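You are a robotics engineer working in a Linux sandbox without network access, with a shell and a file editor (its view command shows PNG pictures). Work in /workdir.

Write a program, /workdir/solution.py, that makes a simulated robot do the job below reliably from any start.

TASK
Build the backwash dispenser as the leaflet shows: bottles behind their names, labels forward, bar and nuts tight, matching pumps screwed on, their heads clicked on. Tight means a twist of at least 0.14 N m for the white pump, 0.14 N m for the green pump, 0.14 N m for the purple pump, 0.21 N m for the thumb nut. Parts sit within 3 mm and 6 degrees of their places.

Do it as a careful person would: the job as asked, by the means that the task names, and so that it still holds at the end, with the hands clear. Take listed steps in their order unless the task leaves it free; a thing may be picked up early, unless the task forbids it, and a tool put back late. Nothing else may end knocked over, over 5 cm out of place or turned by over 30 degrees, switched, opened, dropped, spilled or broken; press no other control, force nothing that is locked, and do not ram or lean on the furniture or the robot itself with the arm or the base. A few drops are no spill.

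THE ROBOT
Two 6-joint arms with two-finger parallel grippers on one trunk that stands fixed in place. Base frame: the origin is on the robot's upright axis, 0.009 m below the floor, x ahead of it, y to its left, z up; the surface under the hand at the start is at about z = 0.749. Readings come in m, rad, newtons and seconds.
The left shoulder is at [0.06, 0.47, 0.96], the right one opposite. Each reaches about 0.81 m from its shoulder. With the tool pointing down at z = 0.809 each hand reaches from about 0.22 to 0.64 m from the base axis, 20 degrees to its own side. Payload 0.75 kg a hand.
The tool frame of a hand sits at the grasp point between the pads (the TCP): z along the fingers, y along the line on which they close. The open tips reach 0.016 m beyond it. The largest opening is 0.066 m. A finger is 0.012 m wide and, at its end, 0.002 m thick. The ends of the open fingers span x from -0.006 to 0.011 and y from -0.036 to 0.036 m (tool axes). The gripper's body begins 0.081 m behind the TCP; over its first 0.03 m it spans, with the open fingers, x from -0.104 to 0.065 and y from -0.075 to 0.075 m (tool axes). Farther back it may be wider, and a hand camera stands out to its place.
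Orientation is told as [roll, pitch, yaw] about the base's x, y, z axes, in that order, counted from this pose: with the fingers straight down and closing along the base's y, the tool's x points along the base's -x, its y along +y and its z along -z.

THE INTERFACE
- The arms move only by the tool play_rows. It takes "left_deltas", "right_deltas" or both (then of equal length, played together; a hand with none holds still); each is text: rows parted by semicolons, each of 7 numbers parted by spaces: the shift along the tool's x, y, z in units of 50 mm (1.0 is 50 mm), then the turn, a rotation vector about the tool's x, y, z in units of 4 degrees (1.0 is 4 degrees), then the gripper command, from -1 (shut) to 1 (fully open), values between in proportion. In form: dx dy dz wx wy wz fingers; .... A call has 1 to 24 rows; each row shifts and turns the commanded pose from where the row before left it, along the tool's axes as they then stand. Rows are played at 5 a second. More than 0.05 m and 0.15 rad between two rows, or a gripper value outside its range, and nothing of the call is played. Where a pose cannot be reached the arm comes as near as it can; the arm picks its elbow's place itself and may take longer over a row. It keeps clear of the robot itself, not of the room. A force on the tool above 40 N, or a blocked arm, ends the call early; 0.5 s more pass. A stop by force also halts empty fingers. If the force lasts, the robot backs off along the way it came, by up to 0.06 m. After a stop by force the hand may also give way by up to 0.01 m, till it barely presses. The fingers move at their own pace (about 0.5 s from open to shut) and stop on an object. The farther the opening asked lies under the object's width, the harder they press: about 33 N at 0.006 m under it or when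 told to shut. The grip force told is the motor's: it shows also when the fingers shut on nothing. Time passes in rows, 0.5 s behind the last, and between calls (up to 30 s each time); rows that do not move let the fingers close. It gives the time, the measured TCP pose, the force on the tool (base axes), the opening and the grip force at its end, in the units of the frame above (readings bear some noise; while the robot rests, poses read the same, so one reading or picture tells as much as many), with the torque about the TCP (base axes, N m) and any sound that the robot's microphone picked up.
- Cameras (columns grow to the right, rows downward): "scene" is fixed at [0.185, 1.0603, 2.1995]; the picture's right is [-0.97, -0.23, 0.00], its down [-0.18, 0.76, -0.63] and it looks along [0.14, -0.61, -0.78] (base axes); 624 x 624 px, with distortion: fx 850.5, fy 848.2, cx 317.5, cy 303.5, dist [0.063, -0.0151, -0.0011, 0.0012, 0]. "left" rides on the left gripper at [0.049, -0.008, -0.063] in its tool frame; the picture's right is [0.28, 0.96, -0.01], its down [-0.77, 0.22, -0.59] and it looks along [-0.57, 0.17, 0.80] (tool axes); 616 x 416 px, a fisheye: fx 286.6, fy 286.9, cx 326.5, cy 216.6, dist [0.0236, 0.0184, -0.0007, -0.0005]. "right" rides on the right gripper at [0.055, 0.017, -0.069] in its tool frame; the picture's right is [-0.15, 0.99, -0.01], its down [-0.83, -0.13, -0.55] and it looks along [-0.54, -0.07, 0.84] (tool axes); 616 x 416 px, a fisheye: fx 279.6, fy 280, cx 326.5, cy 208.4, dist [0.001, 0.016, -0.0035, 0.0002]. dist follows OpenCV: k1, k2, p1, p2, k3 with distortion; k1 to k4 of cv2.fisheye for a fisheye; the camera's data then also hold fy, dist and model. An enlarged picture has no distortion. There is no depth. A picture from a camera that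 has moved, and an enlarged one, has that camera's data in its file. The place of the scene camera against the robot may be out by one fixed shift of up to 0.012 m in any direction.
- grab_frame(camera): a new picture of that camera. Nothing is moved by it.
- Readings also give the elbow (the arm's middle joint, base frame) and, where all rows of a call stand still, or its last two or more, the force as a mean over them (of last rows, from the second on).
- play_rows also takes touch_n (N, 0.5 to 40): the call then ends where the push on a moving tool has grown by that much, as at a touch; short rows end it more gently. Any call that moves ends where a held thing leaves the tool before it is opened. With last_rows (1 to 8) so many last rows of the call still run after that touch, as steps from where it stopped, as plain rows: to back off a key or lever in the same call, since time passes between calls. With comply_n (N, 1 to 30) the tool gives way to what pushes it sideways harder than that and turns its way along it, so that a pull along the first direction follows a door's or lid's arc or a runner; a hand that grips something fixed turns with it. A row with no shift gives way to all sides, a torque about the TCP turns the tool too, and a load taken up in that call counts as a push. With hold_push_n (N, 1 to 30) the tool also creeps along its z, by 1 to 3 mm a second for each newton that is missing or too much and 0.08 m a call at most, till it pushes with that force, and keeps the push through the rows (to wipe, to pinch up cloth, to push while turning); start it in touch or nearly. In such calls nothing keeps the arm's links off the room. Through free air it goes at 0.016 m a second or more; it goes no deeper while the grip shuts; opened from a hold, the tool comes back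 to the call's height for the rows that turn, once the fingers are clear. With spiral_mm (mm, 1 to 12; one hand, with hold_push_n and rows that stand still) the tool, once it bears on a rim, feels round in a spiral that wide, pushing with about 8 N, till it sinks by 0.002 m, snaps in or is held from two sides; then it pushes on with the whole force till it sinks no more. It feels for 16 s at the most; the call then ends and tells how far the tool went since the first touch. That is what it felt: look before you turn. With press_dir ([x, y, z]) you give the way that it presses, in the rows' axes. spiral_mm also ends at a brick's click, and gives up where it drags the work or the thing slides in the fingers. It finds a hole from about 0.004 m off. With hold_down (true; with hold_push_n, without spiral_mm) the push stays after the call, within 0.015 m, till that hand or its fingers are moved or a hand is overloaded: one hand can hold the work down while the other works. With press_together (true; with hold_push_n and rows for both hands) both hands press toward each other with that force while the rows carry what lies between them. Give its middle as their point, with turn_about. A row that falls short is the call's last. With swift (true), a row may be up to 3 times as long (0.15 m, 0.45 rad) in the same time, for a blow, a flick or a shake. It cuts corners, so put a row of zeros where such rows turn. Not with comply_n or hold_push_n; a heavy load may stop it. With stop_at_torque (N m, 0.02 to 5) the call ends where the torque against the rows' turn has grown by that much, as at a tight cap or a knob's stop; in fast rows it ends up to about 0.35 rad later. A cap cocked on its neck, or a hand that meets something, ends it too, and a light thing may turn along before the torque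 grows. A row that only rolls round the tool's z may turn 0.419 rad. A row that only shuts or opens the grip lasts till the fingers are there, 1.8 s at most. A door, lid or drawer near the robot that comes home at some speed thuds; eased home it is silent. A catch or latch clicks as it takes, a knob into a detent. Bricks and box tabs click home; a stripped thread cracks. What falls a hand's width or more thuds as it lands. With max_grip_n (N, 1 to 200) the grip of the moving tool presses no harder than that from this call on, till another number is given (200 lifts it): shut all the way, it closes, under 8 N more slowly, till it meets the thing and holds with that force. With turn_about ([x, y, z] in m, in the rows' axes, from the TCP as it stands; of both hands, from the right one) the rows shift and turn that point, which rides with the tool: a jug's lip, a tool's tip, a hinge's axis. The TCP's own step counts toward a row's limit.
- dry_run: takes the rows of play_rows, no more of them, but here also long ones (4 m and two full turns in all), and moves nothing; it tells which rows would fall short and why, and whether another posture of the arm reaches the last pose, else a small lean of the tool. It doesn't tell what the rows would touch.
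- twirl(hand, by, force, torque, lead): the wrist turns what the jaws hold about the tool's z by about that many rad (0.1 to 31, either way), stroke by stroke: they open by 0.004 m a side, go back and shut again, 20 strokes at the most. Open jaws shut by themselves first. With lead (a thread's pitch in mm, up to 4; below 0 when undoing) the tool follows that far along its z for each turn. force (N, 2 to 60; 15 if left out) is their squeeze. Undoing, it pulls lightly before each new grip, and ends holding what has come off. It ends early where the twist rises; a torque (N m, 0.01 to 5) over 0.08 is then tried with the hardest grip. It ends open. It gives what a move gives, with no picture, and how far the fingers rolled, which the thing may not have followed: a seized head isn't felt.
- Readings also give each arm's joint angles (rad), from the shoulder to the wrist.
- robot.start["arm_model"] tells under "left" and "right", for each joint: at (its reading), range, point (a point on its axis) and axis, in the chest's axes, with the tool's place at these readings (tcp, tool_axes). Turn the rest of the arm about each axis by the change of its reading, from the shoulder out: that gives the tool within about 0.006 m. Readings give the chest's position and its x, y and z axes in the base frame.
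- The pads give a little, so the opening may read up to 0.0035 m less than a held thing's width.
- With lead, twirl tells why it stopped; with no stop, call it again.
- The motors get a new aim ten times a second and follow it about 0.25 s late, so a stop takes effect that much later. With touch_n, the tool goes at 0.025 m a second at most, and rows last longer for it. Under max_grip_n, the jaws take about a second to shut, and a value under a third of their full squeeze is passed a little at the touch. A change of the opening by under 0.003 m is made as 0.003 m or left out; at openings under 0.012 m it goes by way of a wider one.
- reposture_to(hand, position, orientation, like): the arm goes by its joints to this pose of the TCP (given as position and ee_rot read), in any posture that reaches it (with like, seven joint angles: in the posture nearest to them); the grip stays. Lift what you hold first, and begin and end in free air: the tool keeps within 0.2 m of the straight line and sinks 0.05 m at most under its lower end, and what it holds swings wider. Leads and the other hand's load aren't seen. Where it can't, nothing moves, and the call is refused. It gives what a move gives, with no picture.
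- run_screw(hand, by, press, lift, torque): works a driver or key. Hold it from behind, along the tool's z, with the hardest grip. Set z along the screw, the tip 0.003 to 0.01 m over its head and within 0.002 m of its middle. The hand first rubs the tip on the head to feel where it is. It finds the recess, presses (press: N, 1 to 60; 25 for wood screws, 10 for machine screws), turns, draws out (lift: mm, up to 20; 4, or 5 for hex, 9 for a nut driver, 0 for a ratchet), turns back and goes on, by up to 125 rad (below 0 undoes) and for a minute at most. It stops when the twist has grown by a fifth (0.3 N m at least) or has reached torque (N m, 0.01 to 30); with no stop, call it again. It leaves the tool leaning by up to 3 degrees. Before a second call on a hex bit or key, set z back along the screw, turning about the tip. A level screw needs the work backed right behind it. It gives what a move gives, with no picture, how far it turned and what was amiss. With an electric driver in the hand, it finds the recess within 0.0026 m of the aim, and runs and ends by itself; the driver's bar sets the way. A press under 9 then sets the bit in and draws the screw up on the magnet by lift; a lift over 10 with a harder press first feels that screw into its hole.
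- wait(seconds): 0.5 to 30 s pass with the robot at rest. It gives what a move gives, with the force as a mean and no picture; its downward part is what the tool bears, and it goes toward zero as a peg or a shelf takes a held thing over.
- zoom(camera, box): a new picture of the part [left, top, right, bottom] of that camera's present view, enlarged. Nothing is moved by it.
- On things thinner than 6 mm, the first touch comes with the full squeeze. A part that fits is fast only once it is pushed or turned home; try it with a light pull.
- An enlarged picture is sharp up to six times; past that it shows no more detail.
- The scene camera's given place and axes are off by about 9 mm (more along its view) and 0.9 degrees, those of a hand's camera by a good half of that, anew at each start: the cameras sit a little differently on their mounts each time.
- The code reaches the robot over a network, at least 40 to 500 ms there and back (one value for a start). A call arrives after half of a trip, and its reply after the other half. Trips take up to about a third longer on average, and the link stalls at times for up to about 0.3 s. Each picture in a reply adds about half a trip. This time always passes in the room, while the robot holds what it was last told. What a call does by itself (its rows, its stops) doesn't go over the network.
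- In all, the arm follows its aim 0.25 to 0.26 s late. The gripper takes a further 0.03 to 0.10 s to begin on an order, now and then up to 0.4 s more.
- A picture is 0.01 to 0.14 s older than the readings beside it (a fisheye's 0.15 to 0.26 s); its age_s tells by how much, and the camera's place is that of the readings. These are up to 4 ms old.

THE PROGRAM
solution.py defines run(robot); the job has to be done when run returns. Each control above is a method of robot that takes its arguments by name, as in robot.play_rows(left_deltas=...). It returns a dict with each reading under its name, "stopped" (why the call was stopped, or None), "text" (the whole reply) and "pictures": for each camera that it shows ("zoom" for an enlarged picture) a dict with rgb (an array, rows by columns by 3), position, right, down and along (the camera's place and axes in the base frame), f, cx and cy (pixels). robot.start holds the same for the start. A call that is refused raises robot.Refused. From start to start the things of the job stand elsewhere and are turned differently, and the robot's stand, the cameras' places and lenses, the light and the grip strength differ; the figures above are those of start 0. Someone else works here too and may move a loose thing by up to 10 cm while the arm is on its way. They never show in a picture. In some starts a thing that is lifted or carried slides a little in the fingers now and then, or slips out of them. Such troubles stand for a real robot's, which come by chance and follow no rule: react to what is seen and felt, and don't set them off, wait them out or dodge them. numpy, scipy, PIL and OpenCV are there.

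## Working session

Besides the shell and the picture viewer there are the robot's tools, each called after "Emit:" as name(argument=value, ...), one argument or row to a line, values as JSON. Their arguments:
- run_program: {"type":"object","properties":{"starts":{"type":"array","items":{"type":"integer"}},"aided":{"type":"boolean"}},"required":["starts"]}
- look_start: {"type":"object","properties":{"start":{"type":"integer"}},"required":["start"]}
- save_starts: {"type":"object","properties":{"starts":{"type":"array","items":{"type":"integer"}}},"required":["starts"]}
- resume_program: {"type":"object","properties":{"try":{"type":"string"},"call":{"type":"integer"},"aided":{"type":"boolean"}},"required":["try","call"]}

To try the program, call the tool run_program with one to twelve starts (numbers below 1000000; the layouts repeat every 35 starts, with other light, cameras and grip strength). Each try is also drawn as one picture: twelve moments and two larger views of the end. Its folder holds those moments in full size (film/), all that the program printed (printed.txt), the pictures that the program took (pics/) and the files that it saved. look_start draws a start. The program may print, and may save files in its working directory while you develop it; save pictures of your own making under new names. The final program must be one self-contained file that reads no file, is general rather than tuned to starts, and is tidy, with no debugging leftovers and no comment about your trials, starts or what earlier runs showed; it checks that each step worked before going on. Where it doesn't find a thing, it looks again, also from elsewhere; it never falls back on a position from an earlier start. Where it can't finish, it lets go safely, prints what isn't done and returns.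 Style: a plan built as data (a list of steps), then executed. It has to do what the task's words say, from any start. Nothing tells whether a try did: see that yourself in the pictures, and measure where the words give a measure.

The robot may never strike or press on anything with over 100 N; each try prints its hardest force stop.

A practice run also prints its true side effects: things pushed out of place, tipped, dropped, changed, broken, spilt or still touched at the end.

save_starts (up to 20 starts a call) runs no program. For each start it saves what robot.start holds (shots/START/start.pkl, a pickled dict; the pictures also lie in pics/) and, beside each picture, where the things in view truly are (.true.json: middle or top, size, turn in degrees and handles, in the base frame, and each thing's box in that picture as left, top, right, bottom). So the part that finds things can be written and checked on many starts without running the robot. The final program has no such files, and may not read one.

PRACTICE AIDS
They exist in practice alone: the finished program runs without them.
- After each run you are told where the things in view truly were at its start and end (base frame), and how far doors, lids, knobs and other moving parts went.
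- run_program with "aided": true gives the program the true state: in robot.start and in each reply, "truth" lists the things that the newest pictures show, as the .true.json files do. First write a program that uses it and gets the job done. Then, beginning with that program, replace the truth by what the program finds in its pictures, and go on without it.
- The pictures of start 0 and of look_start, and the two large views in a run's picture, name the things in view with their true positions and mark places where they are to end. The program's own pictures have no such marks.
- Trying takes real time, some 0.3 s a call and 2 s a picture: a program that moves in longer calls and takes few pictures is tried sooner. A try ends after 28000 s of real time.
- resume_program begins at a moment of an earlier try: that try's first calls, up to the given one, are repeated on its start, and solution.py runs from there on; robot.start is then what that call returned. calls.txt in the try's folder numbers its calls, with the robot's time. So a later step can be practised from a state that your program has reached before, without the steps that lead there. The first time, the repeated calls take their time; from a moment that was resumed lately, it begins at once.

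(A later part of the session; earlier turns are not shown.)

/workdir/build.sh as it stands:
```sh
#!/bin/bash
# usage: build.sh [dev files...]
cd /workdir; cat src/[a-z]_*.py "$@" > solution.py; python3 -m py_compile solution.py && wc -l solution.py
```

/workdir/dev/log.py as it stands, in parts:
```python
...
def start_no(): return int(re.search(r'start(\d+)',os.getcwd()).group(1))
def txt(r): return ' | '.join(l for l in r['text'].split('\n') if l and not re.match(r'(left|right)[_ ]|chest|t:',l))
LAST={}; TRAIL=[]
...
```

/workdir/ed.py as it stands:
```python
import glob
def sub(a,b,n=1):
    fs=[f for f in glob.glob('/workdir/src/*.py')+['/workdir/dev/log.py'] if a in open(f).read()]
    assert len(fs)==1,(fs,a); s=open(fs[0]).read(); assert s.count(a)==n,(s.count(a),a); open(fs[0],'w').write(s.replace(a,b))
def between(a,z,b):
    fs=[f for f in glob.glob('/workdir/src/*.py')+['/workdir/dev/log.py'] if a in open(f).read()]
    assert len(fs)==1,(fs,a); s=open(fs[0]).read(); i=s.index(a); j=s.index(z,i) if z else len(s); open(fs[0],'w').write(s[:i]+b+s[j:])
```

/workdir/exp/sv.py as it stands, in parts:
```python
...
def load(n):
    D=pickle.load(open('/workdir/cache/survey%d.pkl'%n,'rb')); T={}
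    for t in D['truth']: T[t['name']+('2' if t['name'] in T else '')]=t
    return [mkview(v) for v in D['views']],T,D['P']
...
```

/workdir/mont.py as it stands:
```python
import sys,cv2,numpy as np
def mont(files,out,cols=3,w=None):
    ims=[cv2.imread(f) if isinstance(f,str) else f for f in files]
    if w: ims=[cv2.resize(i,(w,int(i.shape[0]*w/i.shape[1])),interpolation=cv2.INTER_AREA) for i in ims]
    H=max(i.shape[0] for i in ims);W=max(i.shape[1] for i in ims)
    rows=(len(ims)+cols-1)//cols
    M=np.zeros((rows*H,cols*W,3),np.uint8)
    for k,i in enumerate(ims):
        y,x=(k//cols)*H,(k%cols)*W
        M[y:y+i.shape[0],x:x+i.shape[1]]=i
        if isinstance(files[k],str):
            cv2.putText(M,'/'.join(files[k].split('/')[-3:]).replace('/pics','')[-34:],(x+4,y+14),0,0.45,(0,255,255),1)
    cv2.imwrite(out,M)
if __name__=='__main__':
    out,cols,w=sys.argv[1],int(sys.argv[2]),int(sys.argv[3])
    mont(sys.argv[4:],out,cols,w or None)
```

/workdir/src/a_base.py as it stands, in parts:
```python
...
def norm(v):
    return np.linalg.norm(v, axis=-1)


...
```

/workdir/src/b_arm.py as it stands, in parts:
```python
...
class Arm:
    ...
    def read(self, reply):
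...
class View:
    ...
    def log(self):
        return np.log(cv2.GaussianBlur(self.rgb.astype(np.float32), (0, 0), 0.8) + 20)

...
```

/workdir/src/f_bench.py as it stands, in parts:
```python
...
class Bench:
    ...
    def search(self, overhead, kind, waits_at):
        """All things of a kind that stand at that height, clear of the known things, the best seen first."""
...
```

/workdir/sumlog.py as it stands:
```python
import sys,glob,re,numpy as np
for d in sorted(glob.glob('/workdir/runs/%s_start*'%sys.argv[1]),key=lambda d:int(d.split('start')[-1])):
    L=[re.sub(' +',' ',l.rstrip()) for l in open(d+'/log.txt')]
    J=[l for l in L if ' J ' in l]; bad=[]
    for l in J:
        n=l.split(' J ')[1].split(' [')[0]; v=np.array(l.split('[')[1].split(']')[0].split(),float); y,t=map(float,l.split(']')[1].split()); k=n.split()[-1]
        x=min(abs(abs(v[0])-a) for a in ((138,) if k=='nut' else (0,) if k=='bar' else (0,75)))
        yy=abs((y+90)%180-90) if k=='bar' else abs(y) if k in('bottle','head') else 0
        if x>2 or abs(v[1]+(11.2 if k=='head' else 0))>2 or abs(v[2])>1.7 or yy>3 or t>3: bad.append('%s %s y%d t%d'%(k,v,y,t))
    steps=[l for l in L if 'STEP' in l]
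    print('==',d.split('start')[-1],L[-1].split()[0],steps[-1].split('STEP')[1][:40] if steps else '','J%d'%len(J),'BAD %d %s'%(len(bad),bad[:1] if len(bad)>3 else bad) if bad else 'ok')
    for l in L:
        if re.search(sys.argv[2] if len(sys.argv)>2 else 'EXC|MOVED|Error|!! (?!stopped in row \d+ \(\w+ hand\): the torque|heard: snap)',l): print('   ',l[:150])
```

```bash
cd /workdir && python3 - <<'EOF'
from ed import *
sub("|chest|t:',l))","|chest|t:|stops so far',l))")
s=open('sumlog.py').read()
i=s.index("    for l in L:\n        if re.search")
s=s[:i]+'''    seen={}
    for l in L:
        l=re.sub(r'stops so far[^|]*\\|? ?|; the commanded.*|stopped in row \\d+ | Setback','',l)
        if re.search(sys.argv[2] if len(sys.argv)>2 else r'EXC|MOVED|Error|!! (?!\\(\\w+ hand\\): the torque|heard: snap).',l): a,b=l.split(' ',1); seen.setdefault(b[:90],[]).append(a.split('/')[0])
    for b,a in list(seen.items())[:9]: print('   ',','.join(a[:5]),b)
'''
open('sumlog.py','w').write(s)
open('lg','w').write('''#!/bin/bash
# lg run start from to [grep]
awk -F/ -v a=$3 -v b=$4 '$1>=a && $1<=b' /workdir/runs/$1_start$2/log.txt | grep -v 'stops so far[^|]*$' | sed -E 's/ +/ /g; s/\\[ /[/g; s/ \\]/]/g; s/stops so far[^|]*\\| //; s/; the commanded.*//; s/^([0-9]+)\\/[0-9]+/\\1/' | grep -E "${5:-.}" | cut -c1-${W:-190} | head -${N:-40}
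''')
EOF
chmod +x lg; ./lg 037 51 385 498 | grep -v ' fit.*\(nut\|head\|pump\|base\)' | head -24; echo; ./lg 037 53 300 333; echo; ./lg 037 52 60 92
```

```text
389 fit#37 purple bottle 0.88 [-0.8 0.8 0.2 3.5 0.9 0.9] [299.2 21.5 756.9] y119.3 t0.3 T[305 23 814] y119 t0
389 seated purple bottle True [0.4 -1. 1.3 -5.4 -1.7 4.3]
389 STEP 7 lay the locking bar on cpu34
389 pick bar left lean 0.3 cost 0.7 r 0.49->0.58 to [334.4 -41.5 844.6] y119.1 t0.0
394 fit#38 bar 0.84 [-0.2 -0.1 -1.5 0. 0. -1.] [547.6 424.3 745.5] y179.1 t0.0 T[551 426 748] y179 t0
405 lower m12.0 0.5/22.3 1.0/17.9 0.3/16.8 0.3/15.2 0.1/13.1 0.5/11.2 0.3/9.6 0.3/8.5 0.8/5.1 0.3/5.0 2.2/4.8 F [-3.8 0.6 18.5]
408 EXC Setback the fingers don't get round the bar
408 look_for
432 found bar [544.6 417.7 751.2] y179.3 t0.0 s0.978
432 STEP 7 lay the locking bar on cpu36
432 pick bar left lean 0.3 cost 0.7 r 0.49->0.58 to [335. -41.2 845.9] y119.3 t0.0
435 fit#48 bar 0.63 [0.9 6.2 -4.8 0. 0. 0.3] [545.4 423.9 746.4] y179.3 t0.0 T[551 426 748] y179 t0
448 lower m12.0 1.7/23.1 1.0/19.2 1.7/17.7 0.5/15.5 0.4/14.1 1.2/12.0 0.6/11.9 0.5/10.0 0.2/8.7 0.3/7.1 0.4/4.6 1.0/4.4 1.2/4.0 F [-1.4 -1.3 16.1]
449 grasp w40.1 g33 [547. 427. 763.8] T[552 429 748] y179 t0
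452 fit#49 bar 0.80 [2.6 0.3 -0.8 -5.3 -4.1 -1.3] [549. 426.7 776.7] y179.6 t0.7 T[553 428 779] y180 t0
453 !! stopped in row 5 (left hand): the held thing left the tool
454 EXC Setback the bar slipped out of the fingers
457 look_for
481 found bar [562.8 414.1 751.6] y3.6 t0.0 s0.978
481 STEP 7 lay the locking bar on cpu38
481 pick bar left lean 0.3 cost 0.6 r 0.51->0.58 to [335.1 -41.2 845.9] y-60.7 t0.0

304 lower m19.5 0.7/36.2 0.2/30.7 0.3/26.6 0.3/24.0 0.2/22.0 0.8/20.6 1.7/20.6 0.7/20.7 0.6/19.9 0.1/20.1 1.0/18.9 1.2/18.4 0.7/16.7 0.5/15.6 0.2/12.7 0.4/9.5 0.2/7.2 0.1/4.8 0.6/1.5 1.0/1.0
308 fit#29 base 0.74 [0.2 0.1 0.5 0. 0. 1.3] [326. -20.9 736.5] y119.7 t0.0 T[328 -20 793] y120 t0
309 fit#30 purple bottle 0.81 [-0. 0.2 0.2 -4.1 -2.8 -3.7] [291.6 38.5 747.3] y119.5 t0.2 T[294 40 803] y120 t0
309 seated purple bottle True [-0.2 -0.7 -0.3 -0.1 2.7 -3.9]
309 STEP 7 lay the locking bar on cpu29
309 pick bar left lean 0.2 cost 1.4 r 0.34->0.56 to [326. -20.9 831.6] y-60.3 t0.0
315 fit#31 bar 0.88 [-0.4 0.6 -0.6 0. 0. 2.1] [345.5 283.5 746.8] y111.5 t0.0 T[347 284 751] y-68 t0
327 lower m12.0 0.1/21.6 0.2/18.7 0.2/16.3 0.3/15.4 0.7/14.2 0.5/11.4 1.3/10.6 0.5/9.0 1.0/7.2 0.1/4.6 0.7/0.9 0.4/-0.1 F [1.2 -1.8 3.9]
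328 grasp w37.8 g30 [344.8 284.7 759.8] T[347 284 751] y-68 t0
331 fit#32 bar 0.85 [-0.2 -0.2 0.1 4.1 -7.2 1.9] [343.3 284.3 776.9] y111.8 t0.3 T[345 285 781] y-68 t0
332 !! stopped in row 6 (left hand): the held thing left the tool
333 EXC Setback the bar slipped out of the fingers

61 found base [586.4 -43.6 752.] y79.6 t0.0 s1.054
61 found bar [466.6 232. 763.3] y67.4 t0.0 s1.054
61 found nut [410.9 -197.1 751.9] y0.0 t0.0 s1.054
61 found nut [404.2 -272.2 752.] y0.0 t0.0 s1.054
61 found white bottle [581.1 363. 752.3] y14.0 t0.0 s1.054
61 found green bottle [653.5 289.5 752.1] y67.3 t0.0 s1.054
61 found purple bottle [547.5 195.4 751.7] y14.9 t0.0 s1.054
61 found white pump [601.6 -427. 858.] y0.0 t0.0 s1.054
61 found green pump [647.8 -380.9 858.3] y0.0 t0.0 s1.054
61 found purple pump [693.9 -335.1 859.] y0.0 t0.0 s1.054
61 found white head [357.8 -155.7 752.4] y-34.0 t0.0 s1.054
61 found green head [449.1 -416.8 751.1] y-134.7 t0.0 s1.054
61 found purple head [375. -329.3 751.2] y-84.0 t0.0 s1.054
61 STEP 1 find the bottles' labels cpu21
61 STEP 2 bring the base within reach cpu22
61 pick white head right lean 0.0 cost 0.8 r 0.43->0.45 to [470. -275. 752.2] y0.0 t0.0
64 MOVED nut [463. -257. 754.] 0
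64 fit#1 white head 0.79 [0.3 -0.8 -2. 0. 0. -0.9] [358.2 -156.5 751.1] y-34.1 t0.0 T[353 -162 758] y-33 t0
64 fit#2 white head 0.80 [0.1 0.1 -0.1 0. 0. 0.2] [358.2 -156.4 751.] y-34.1 t0.0 T[353 -162 758] y-33 t0
75 lower m12.0 1.9/21.5 2.3/19.3 0.4/16.8 0.1/15.4 0.2/13.7 0.2/12.1 0.4/9.9 0.8/6.9 0.4/4.6 1.1/2.7 0.4/-0.4 F [1.3 2.6 3.6]
76 grasp w23.5 g33 [359.3 -154.3 772.6] T[353 -161 758] y-33 t0
79 fit#3 white head 0.77 [-0.1 0.4 -0.4 14. -9. -3.4] [358.5 -155.5 782.1] y-34.2 t1.4 T[353 -161 789] y-33 t0
83 fit#4 white head 0.77 [0.1 0.3 -0.6 -1.3 1.2 6.] [471.2 -274.1 789.8] y0.5 t0.1 T[474 -281 797] y1 t1
87 lower m0.0 0.2/23.4 0.3/15.1 1.0/14.2 2.7/13.5 F [0.9 -0.1 15.]
91 fit#5 white head 0.29 NO [-5.6 1.1 -0.1 0. 0. -67.3] [467.1 -273.2 752.1] y-3.7 t0.0 T[472 -290 756] y30 t84
91 fit#6 white head 0.29 NO [-5.6 1.1 -0.1 0. 0. -67.3] [467.1 -273.2 752.1] y-3.7 t0.0 T[472 -290 756] y30 t84
91 EXC Setback the white head didn't stay where it was put
91 look_for
```

```bash
cd /workdir && W=170 ./lg 037 53 334 445 'bar|lower|EXC' | cut -c1-230| head -22; echo; W=120 ./lg 037 53 490 604 'roll|grasp|!!|twist|seated' | head -30; echo; W=150 ./lg 037 55 790 842 'roll|twist|seated|fit'; W=150 ./lg 037 56 750 768 'roll|twist|seated|fit';  W=150 ./lg 037 57 1085 1098 'roll|twist|seated|fit'; echo; ./lg 037 57 61 90 'tow|pull|lower|!!|found base'
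```

```text
360 found bar [338.7 282.7 747.7] y109.7 t0.0 s0.924
360 STEP 7 lay the locking bar on cpu31
360 pick bar left lean 0.2 cost 1.3 r 0.34->0.56 to [325.6 -21.5 832.5] y-60.3 t0.0
363 fit#42 bar 0.88 [-0.2 1.2 -1. 0. 0. 2.3] [338.5 283.8 746.7] y109.9 t0.0 T[340 285 751] y-70 t0
374 lower m12.0 0.9/22.0 1.4/18.0 0.7/16.1 0.1/14.2 0.3/13.3 0.1/10.7 0.5/9.7 0.2/8.8 0.9/6.3 0.2/2.1 0.8/-0.1 F [-5.1 4.4 2.4]
378 fit#43 bar 0.83 [-0.2 -0.5 0.1 5.1 -7.7 2.5] [339.2 283. 777.2] y110.1 t0.7 T[341 284 782] y-70 t0
383 fit#45 bar 0.84 [-0.2 0.3 -0. -3.7 3.7 -2.] [340.5 114.5 898.7] y-60.0 t0.2 T[343 116 904] y120 t0
391 fit#47 bar 0.83 [0.1 0.1 -0. -3.8 3.6 -2.7] [326.1 -20.2 879.] y-60.3 t0.5 T[328 -19 884] y120 t1
411 lower m25.9 0.8/42.5 0.3/39.9 0.1/35.9 0.4/32.9 0.3/29.4 0.2/28.4 0.6/25.7 0.7/25.4 0.6/25.5 0.6/24.3 0.3/22.7 1.0/18.7 0.2/15.8 0.1/13.4 0.3/10.4 0.6/7.2 0.7/4.5 1.1
416 fit#49 bar 0.75 [0.2 -1.8 -4.6 13.3 0.1 1.] [327.2 -23.8 829.7] y-60.4 t0.4 T[328 -21 835] y120 t0
416 seated bar False [1. -2.9 -1.7 7. -1. -0.8]
416 EXC Setback the bar doesn't sit right
426 fit#51 bar 0.77 [0.3 -0.2 0.5 1.6 -2. -2.] [325.1 -21.9 833.7] y-59.9 t1.1 T[328 -21 835] y120 t0
426 seated bar True [-1.3 -0.9 1.9 17.3 7.1 5.1]
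426 STEP 7 lay the locking bar on cpu32
442 lower m12.0 0.1/22.3 1.1/17.5 1.0/14.8 0.4/14.3 0.5/13.1 0.5/12.2 0.5/9.2 1.2/7.6 0.3/5.2 1.2/2.4 1.1/0.3 F [1.7 1.9 3.1]

493 grasp w23.4 g30 [389.7 -130.9 857.5] T[391 -131 850] y-117 t0
494 roll 4.79 M0.03 [388.3 -130.7 857.3]
501 grasp w23.4 g30 [389.7 -130.9 857.7] T[391 -131 849] y-29 t0
502 roll 4.79 M0.03 [388. -130.2 857.4]
506 grasp w23.4 g30 [390. -130.7 858.] T[391 -131 849] y60 t0
507 roll 4.79 M0.01 [388.2 -129.6 857.]
511 grasp w23.4 g30 [389.8 -130.5 857.1] T[391 -131 848] y151 t0
512 roll 4.80 M0.02 [388.4 -129.5 856.7]
518 grasp w23.7 g30 [389.6 -130.5 857.2] T[392 -131 847] y-120 t0
519 roll 4.79 M0.00 [389.8 -130.2 856.6]
523 grasp w23.7 g30 [389.9 -130.5 857.] T[392 -130 846] y-30 t0
524 roll 4.79 M0.01 [389.5 -130.2 856.9]
531 grasp w23.7 g30 [389.9 -130.6 857.6] T[392 -130 846] y61 t0
532 roll 4.79 M0.05 [389.5 -129.9 857.5]
536 grasp w23.7 g30 [389.9 -130.6 857.9] T[392 -130 845] y151 t0
537 !! stopped in row 17 (right hand): the torque grew by the amount asked
537 roll 4.21 M-0.25 [387.7 -128.7 857.4]
559 twist 0.07 0.12 0.22 0.26 0.28 0.3 0.29 0.29 0.33 0.22 0.17 0.14 0.04 0.13 0.14 0.19 0.25 0.29 0.15 0.18 0.21 0.28
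562 grasp w23.4 g30 [390.9 -131.7 858.2] T[391 -133 845] y-89 t0
563 !! stopped in row 3 (right hand): the torque grew by the amount asked
563 roll 0.21 M-0.17 [396. -132.8 858.4]
574 !! stopped in row 1 (right hand): the held thing left the tool
574 twist 0.18 -0.04 -0.07 0.02 0.05 0.03 0.04 0.05 0.1 0.04 0.01
584 grasp w36.6 g0 [390.5 -131. 893.9] T[382 -138 845] y-89 t0
587 seated nut False [-0.6 1. 6.3 -7.2 1.8 0.]
603 grasp w36.9 g0 [390.2 -131.1 895.9] T[381 -140 844] y-89 t0

790 twist -0.03 0.08 0.21 0.13 0.19 0.03 0.07 0.06 0.12 0.17 0.18 0.21 0.15 0.22 -0.14 0.03 0.24 0.19 -0.03 -0.05 -0.01 0.01
796 roll 0.23 M-0.29 [321.9 82.6 854.7]
806 twist -0.02 0.06 0.1 0.12 0.13 0.0 0.16 0.2 0.38 0.46
810 fit#65 nut 0.84 [-3.3 2.6 -4.3 -11.1 0.2 -0.2] [322.1 90.3 837.8] y-56.1 t0.5 T[322 91 842] y-12 t0
810 seated nut False [-3.4 2.4 2.3 -5.5 -5.6 0.]
813 fit#66 nut 0.88 [0.3 0.2 -1.5 7.8 2.2 0.1] [322.4 90.5 836.2] y-56.1 t0.2 T[322 91 842] y-12 t0
813 seated nut False [-3. 2.6 0.8 2.3 -3.4 -0.]
828 roll 0.20 M-0.16 [322.3 89.2 857.2]
836 twist 0.13 0.31 0.28 0.35 0.33 0.33 0.35 0.34
840 fit#67 nut 0.82 [-0.3 0. 1.1 -0.5 1.5 0.] [322.1 90.5 837.3] y-56.1 t0.1 T[322 91 842] y-14 t0
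840 seated nut False [-3.4 2.6 1.8 1.7 -1.9 -0.]
752 roll 4.79 M0.07 [351.1 79.8 866.9]
757 roll 0.76 M-0.20 [351.5 80.5 866.2]
764 twist 0.2 0.25 0.31 0.31 0.32 0.34 0.38
768 fit#78 nut 0.80 [-0.4 -0.5 -4.8 8.6 1.3 -0.2] [351.1 79.1 850.7] y-172.1 t0.8 T[349 81 853] y8 t0
768 seated nut False [-1. -0.8 3.2 4.4 13.6 -0.]
1088 roll 1.01 M-0.27 [467.8 -310.4 881.9]
1093 twist 0.05 0.24 0.22 0.28 0.3
1097 fit#120 purple bottle 0.80 [-1.2 2.5 0.1 -0. -0. -0.6] [465.2 -306.9 750.2] y-75.2 t0.5 T[465 -310 812] y-76 t0
1098 fit#121 purple pump 0.69 [-1.3 -2.6 -5.6 -11.1 6.6 -0.3] [463.7 -309.2 861.4] y14.7 t0.7 T[465 -310 834] y-22 t0
1098 seated purple pump False [-1.1 -3. -0.2 -5.1 0.2 -0.]

61 found base [484.7 -150.6 736.6] y87.2 t0.0 s1.061
61 tow 1 [491.8 -4.4] [417.2 -90.6]
79 lower m12.0 0.4/21.5 0.4/18.3 0.5/15.7 0.2/14.1 0.6/12.3 0.2/10.5 0.2/9.9 0.3/8.4 0.4/5.4 0.4/3.2 1.0/0.1 F [0. -3. 3.5]
81 pull [26. 27.1 -1.1 30.8 -4.9 39.4] lean 0.7 Ftool [14.7 21. -24.] w11.2
82 !! stopped in row 11 (left hand): the arm was blocked
82 pull [51.5 43.4 -1.9 17.3 -12.6 95.4] lean 0.7 Ftool [-5.7 -2.6 -2.8] w10.4
83 !! stopped in row 14 (left hand): the force on the tool passed its limit at 40 N (the readings are from after the stop)
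83 pull [78.1 68.3 -2. 41.1 -13.7 129.7] lean 0.7 Ftool [-6.6 -3.6 -1.6] w10.1
84 !! stopped in row 14 (left hand): the arm was blocked
84 pull [78.4 66.1 -1.2 41.3 -16.7 134.] lean 0.7 Ftool [-5.1 -2.5 -0.4] w9.7
85 !! stopped in row 14 (left hand): the arm was blocked
85 pull [78.8 64.9 -1.6 46. -16.8 136.7] lean 0.7 Ftool [-4.2 -1.8 -1.1] w9.7
86 !! stopped in row 14 (left hand): the arm was blocked
86 pull [78.3 62.4 -1.4 38.6 -21.5 131.6] lean 0.7 Ftool [-4.5 -2.7 -1.3] w9.7
```

```bash
cd /workdir; W=130 ./lg 037 57 87 205 'tow|pull|fit.*base|found base|pick' | head -32; for s in 50 54 55 56; do ./lg 037 $s 0 900 pull | sed -E 's/.*Ftool/F/' | head -8 | tr '\n' ' '; echo; done; cd runs/037_start57; python3 ../../mont.py /tmp/m.jpg 2 700 f001.jpg f002.jpg film/01*.png
```

```text
92 fit#2 base 0.69 [-3.3 2.7 0.4 0. 0. 25.6] [482.8 -171.2 736.9] y87.6 t0.0 T[484 -172 801] y-92 t0
92 fit#3 base 0.69 [0. 0. 0. 0. 0. 0.] [482.8 -171.2 736.9] y87.7 t0.0 T[484 -172 801] y-92 t0
92 tow 1 [488.8 -25.] [418. -92.4]
95 fit#4 base 0.81 [0. 0. -0.4 0. 0. -0.6] [482.8 -171.2 736.5] y87.6 t0.0 T[484 -172 801] y-92 t0
108 pull [23.8 21.8 -0.4 16.3 -4.4 34.7] lean 0.7 Ftool [14.9 15. -19.7] w11.5
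109 pull [51.2 40.8 -1.5 21.5 -10.2 89.1] lean 0.7 Ftool [-6.9 -3.3 1.6] w10.4
110 pull [76.6 62.1 -1.5 36.9 -11. 127.3] lean 0.7 Ftool [-5.4 -1.5 -0.4] w9.7
111 pull [76.7 60.3 -1.2 35. -16.1 128.2] lean 0.7 Ftool [-2.7 -1.2 -0.9] w9.7
112 pull [75.2 59.9 -0.9 32.8 -18.9 125.6] lean 0.7 Ftool [-3.4 -2. 2.] w9.4
113 pull [74.8 58.6 -1. 32.3 -20. 120.3] lean 0.7 Ftool [-5.8 -2. -1.4] w9.4
119 fit#5 base 0.64 [-3.5 4.6 0.6 0. 0. 26.3] [481.5 -175.8 737.1] y88.1 t0.0 T[483 -176 801] y-92 t0
119 fit#6 base 0.64 [-0. 0. 0. 0. 0. 0.] [481.5 -175.8 737.2] y88.1 t0.0 T[483 -176 801] y-92 t0
119 tow 1 [486.3 -29.5] [422.6 -97.3]
122 fit#7 base 0.80 [-0. 0.1 -0.6 0. 0. 1.8] [481.5 -175.7 736.6] y88.2 t0.0 T[483 -176 801] y-92 t0
137 pull [22. 21.3 -0.2 12.2 -5. 35.1] lean 0.7 Ftool [12.7 13.6 -19.4] w11.2
138 pull [47.9 38.9 -2.2 22.2 -10.9 86.4] lean 0.7 Ftool [-5.9 -2.2 -0.9] w9.7
139 pull [72.5 57.8 -2.2 36.8 -14.1 114.5] lean 0.7 Ftool [14.5 28.7 -20.4] w8.6
140 pull [72.1 57.2 -0.8 33.7 -17.2 123.5] lean 0.7 Ftool [-1.4 22.3 -3.9] w8.3
141 pull [72.3 57.4 -1.3 35.1 -20.2 121.9] lean 0.7 Ftool [-6.7 -1.9 -1.4] w8.3
142 pull [71.5 56.1 -1.1 39.2 -20.5 111.4] lean 0.7 Ftool [5.1 28.8 -13.3] w8.3
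149 fit#8 base 0.22 NO [-3.6 -4.7 0.4 0. 0. 30.7] [481.5 -191.5 737.] y88.3 t0.0 T[463 -193 801] y-84 t0
149 EXC Setback the base didn't follow the pull
173 found base [461.8 -192.1 736.8] y96.0 t0.0 s1.061
173 tow 1 [446.4 -46.6] [415.7 -91.4]
177 fit#21 base 0.78 [-0.4 -0.2 0.1 0. 0. 0.6] [461.4 -192.3 736.9] y96.1 t0.0 T[463 -193 801] y-84 t0
193 pull [-7.5 10.2 -2.4 14. 9.1 16.5] lean 0.3 Ftool [5. 27.6 5.] w14.8
194 pull [-5.3 6.1 0.4 8.1 -0.4 11.] lean 0.3 Ftool [9.4 22.7 6.9] w11.2
195 pull [0.3 -3. -0.2 -6.6 4. -12.7] lean 0.3 Ftool [10.3 7.2 10.1] w11.2
201 fit#22 base 0.64 [-5.1 3.4 -0.2 0. 0. 20.8] [445.7 -233.1 736.6] y104.3 t0.0 T[447 -233 801] y-76 t0
201 fit#23 base 0.64 [-0. 0. 0. 0. 0. 0.1] [445.7 -233.1 736.7] y104.4 t0.0 T[447 -233 801] y-76 t0
204 pick white bottle left lean 0.5 cost 1.3 r 0.58->0.61 to [270. -100. 737.3] y-142.5 t0.0
F [-4.5 18.7 11.2] w11.1 F [1.4 17.4 7.2] w11.1 F [6.4 14.6 5.4] w10.7 F [0.7 13.6 16.4] w10.0 F [0.6 12. 22.6] w10.0 F [-0.4 11.4 23.4] w10.0 F [1.3 11. 23.3] w10.0 F [7.6 5.3 19.2] w10.0 
F [-4.6 17.9 6.8] w14.3 F [-0.8 15.6 7.1] w14.3 F [-6.2 15.2 14.1] w14.3 F [-8.4 14.3 17.9] w14.3 F [-8.2 14.1 18.1] w14.3 F [-8.1 12.3 19.7] w14.3 F [-7.2 -10.6 18.5] w10.9 F [-6.3 -7.6 21.2] w10.9 
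F [-4.5 -14.9 11.] w9.8 F [-5.9 -13.4 14.9] w9.6 F [-3.5 -12.5 16.5] w9.6 F [-3.4 -11.2 17.1] w9.4 F [-2.4 17.1 8.8] w9.4 F [1.8 16.6 9.] w9.6 F [5.7 17.5 8.3] w9.4 F [7.7 15. 9.1] w9.0 
F [-9. 16.4 9.9] w13.7 F [-9.8 15.4 11.8] w13.7 F [-2.2 14.3 8.1] w4.7 F [6.2 -7.9 -2.9] w0.0 F [-10.2 -13.7 17.6] w10.1 F [-8.3 -11.8 16.4] w10.5 F [-7. -8.1 21.5] w10.1 F [-7.7 -5.6 23.2] w10.1 
```

View /tmp/m.jpg

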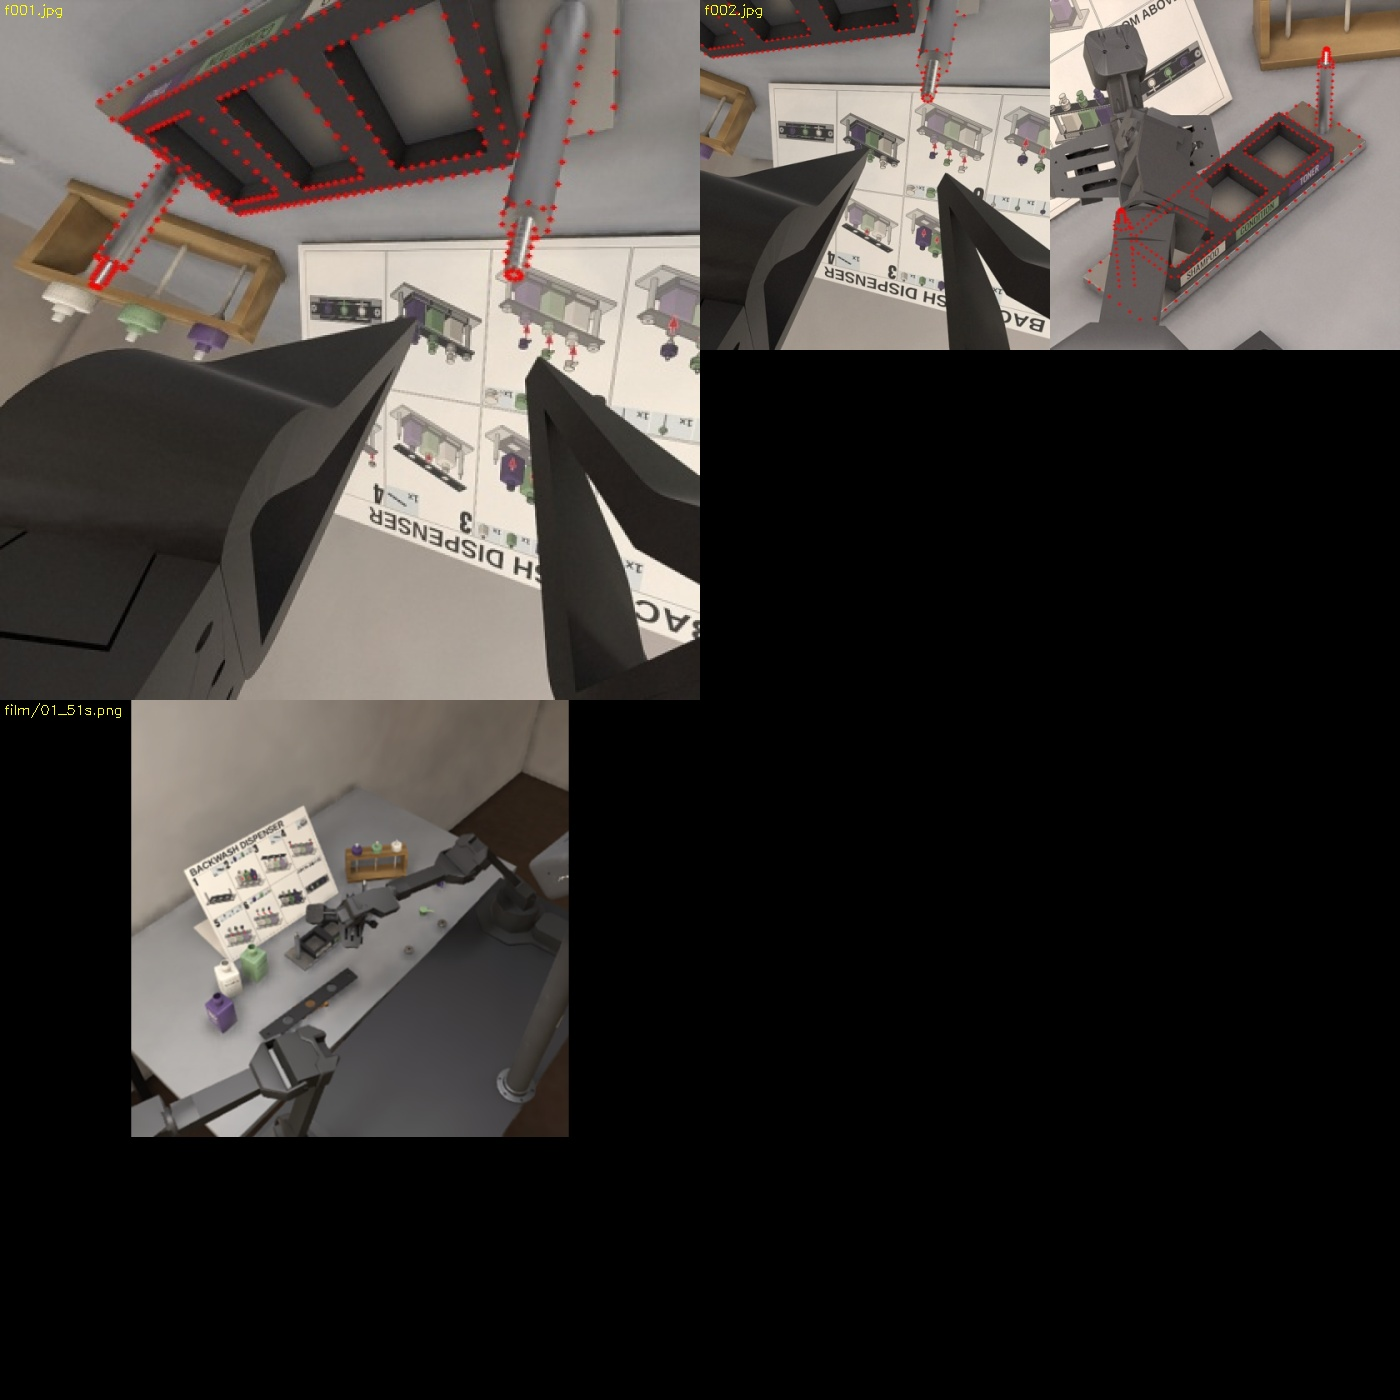

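```bash
cd /workdir && python3 - <<'EOF'
import pickle,numpy as np
for s in (52,56):
    T=pickle.load(open('runs/037_start%d/trail.pkl'%s,'rb')); P=[]
    for n,ts in T:
        for t in ts:
            if t['name']=='thumb nut' and t['centre'][2]<.76:
                c=np.array(t['centre'][:2]); m=[p for p in P if np.linalg.norm(p[0]-c)<.005]
                if m: m[0][2]=n
                else: P.append([c,n,n])
    print(s,[(tuple(p[0].tolist()),p[1],p[2]) for p in P])
EOF
./lg 037 56 61 70 'pick|tow'; W=150 ./lg 037 50 1385 1458 'seated|lower m[05]|!!'; for s in 50 54 56 57; do echo $s $(grep -c 'lower m[0-9.]* ' runs/037_start$s/log.txt) $(grep -c snap runs/037_start$s/log.txt) $(grep -E 'lower m[4-7]\.' runs/037_start$s/log.txt | wc -l) $(grep -E 'lower m(19|2[0-9])\.' runs/037_start$s/log.txt | wc -l); done; grep -h 'seated.* head' runs/037*/log.txt | sed -E 's/.*head (\w)\w+ /\1/; s/ +/ /g' | tr '\n' ' ' | cut -c1-1700
```

```text
52 [((0.412, -0.193), 3, 166), ((0.407, -0.268), 3, 61), ((0.463, -0.257), 64, 166)]
56 [((0.415, -0.154), 3, 102), ((0.263, -0.429), 3, 611), ((0.468, -0.173), 136, 486), ((0.263, -0.521), 616, 645)]
61 pick green head right lean 0.0 cost 0.9 r 0.33->0.30 to [345. -375. 740.] y7.5 t0.0
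1425 lower m5.2 1.0/21.7 0.3/15.9 0.8/11.6 1.1/11.0 0.9/9.2 0.3/7.0 0.6/6.2 0.6/6.2 0.6/6.2 0.4/5.7 0.1/3.9 0.3/3.1 0.5/2.4 0.5/1.1 0.6/0.8 0.6/0.6 F 
1430 seated purple head True [-0.1 0.1 4.7 44. -49.6 17.9]
1433 seated purple head True [0.1 0.3 5. 35.5 -78.9 34.3]
1442 lower m0.0 0.2/21.2 0.8/14.5 0.5/9.2 0.4/6.2 0.7/4.5 0.6/2.9 0.5/2.1 0.7/1.9 1.4/1.5 F [6.5 5.2 10.9]
1447 !! heard: snap
1456 seated purple head True [0.8 0.1 -0.8 23.4 -33.8 27.9]
50 47 3 9 4
54 38 3 8 4
56 43 3 10 4
57 43 3 8 4
T[ 0.8 0.5 5.5 -7.8 16.7 18.5] T[ 0.3 -0.2 5.7 -16.1 23.1 17.8] T[ 0.3 -0.3 -0.8 1. 5.7 -2.1] T[ 0.5 0. 7.8 -14.9 13.3 36.1] T[ 0.3 0.2 7.6 -20.8 18.9 40.4] T[ 0.3 0.2 -0.7 -2.3 -4. 39.7] T[ -0.1 0.1 4.7 44. -49.6 17.9] T[ 0.1 0.3 5. 35.5 -78.9 34.3] T[ 0.8 0.1 -0.8 23.4 -33.8 27.9] T[ 1. -0.1 5.5 22.5 26.8 -11. ] T[ 0.5 -0.3 5.6 20.6 30. -8.9] T[ 0.5 -0.3 -0.7 3.7 2.4 -16.1] T[ 0.1 0. 5.3 -4.2 6.7 -1. ] T[ 0.3 0.3 4.9 -20.3 8.8 8. ] T[ 0.1 0.2 -0.9 -20.7 7.7 14.1] T[ 0.3 0.1 4.9 7.5 2.8 -2.7] T[ 0.3 0.4 4.6 10. 1.6 2.5] T[ 0.1 0.3 -1.1 6.6 -1.7 1.4] T[ 0.1 0.4 6.5 -27.7 -17.3 -4.9] T[ 0.2 -0.3 5.5 -53. -30.5 -12.9] T[ 0.3 -0.3 -0.5 -2.3 -0.7 -2. ] T[ 0.3 -0.1 4.9 5.1 8.4 3. ] T[ 0.3 0.3 4.6 7.9 3.6 -1.7] T[ 0.4 0.4 -1.1 -2.8 -5.7 7.9] T[ 0.3 0.4 6. 5.9 -27.7 -6.9] T[ 0.3 0.2 5.3 -4.5 -46.9 -14.9] T[ 0.4 0.2 -0.5 -0.9 -13.7 -21.6] T[ -0.5 0. 4.9 -9.1 -27.5 -3.2] T[ 0.2 0.3 4.5 0.9 -40.6 -6.2] T[ 0.8 0.1 -0.8 -3.4 -23.9 -25.1] T[ 0.6 -0.2 3.6 18.3 -47.3 -3.4] T[ 0.8 0.2 3.4 21.2 -45. -2.1] T[ 0.7 0.3 -1.8 4.3 -20.7 -3.4] T[ 0.5 0.2 4.3 1.8 2.2 -6.5] T[ 0.4 0.3 4.3 8.1 5.1 -0.7] T[ 1. 0.2 -3. -10. 10.3 -4.5] 
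```

```bash
cd /workdir && cat > slides.py <<'EOF'
import re,glob,sys,numpy as np
for d in sorted(sum([glob.glob('/workdir/runs/%s_start*'%a) for a in sys.argv[1:]],[])):
    held=None; n=0
    for l in open(d+'/log.txt'):
        m=re.search(r' pick (.*?) (left|right)',l)
        if m: held=m[1]; got=False; n+=1
        if 'grasp w' in l and got is False: got=True
        elif ' lower ' in l and held and got: got=None
        m=re.search(r'fit#\d+ (.*?) \d\.\d\d +(NO)? *\[(.*?)\]',l)
        if m and m[1]==held and got:
            v=np.array(m[3].split(),float)
            if abs(v[2])>1.5 or np.abs(v[3:]).max()>60: print(d[14:],l.split('/')[0],held,v)
        if not held: got=None
EOF
python3 slides.py 034 035 036 037 | head -30; sed -n 330,334p runs/037_start53/calls.txt | cut -c1-520
```

```text
036_start45 1089 white head [2.0000e-01 5.0000e-01 4.0000e-01 1.7000e+01 3.9100e+01 1.1376e+03]
036_start45 1093 white head [-3.000e-01 -1.000e-01 -4.000e-01 -4.100e+00  1.950e+01 -4.053e+02]
036_start45 1126 white head [-1.0000e-01 -1.8000e+00  7.0000e-01 -2.8000e+00 -2.1500e+01 -1.5786e+03]
036_start45 1130 white head [ 3.000e-01 -2.000e-01  1.000e-01 -1.110e+01  3.700e+00  8.468e+02]
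036_start45 1135 white head [ 1.0000e-01  1.0000e-01 -2.0000e-01 -1.0600e+01 -1.8600e+01  2.2126e+03]
036_start45 1230 green head [-1.0000e-01  2.0000e-01  4.0000e-01 -2.5900e+01  4.6700e+01 -1.4224e+03]
036_start45 1236 green head [-4.000e-01 -1.000e-01 -3.000e-01  2.270e+01 -8.900e+00 -2.259e+02]
036_start45 1241 green head [ 1.0000e-01  3.0000e-01  1.0000e-01  1.1300e+01 -1.2900e+01  2.7584e+03]
036_start45 1335 purple head [-1.400e+00 -1.000e+00 -6.000e-01 -4.900e+00 -2.200e+00 -2.252e+03]
036_start45 1340 purple head [ 3.000e-01  2.000e-01  1.200e+00 -4.100e+01 -9.400e+00  4.765e+02]
036_start45 1345 purple head [ 1.000e-01  1.000e-01 -1.000e-01  7.500e+00  2.700e+00 -2.882e+02]
037_start50 1409 purple head [ -0.1  -0.1  -0.3  -8.6  67.2 -18.2]
037_start51 220 white bottle [ 0.2  1.3 -5.5  4.8  2.4  5.2]
037_start57 229 white bottle [-0.2  0.  -6.1  2.3  4.3 -4.4]
037_start57 475 purple bottle [ 0.2 -0.2  0.1 -1.4 -0.6 66.8]
330 446.7 s play_rows
331 446.7 s zoom
332 449.4 s play_rows
333 450.9 s wait
334 452.3 s play_rows
```

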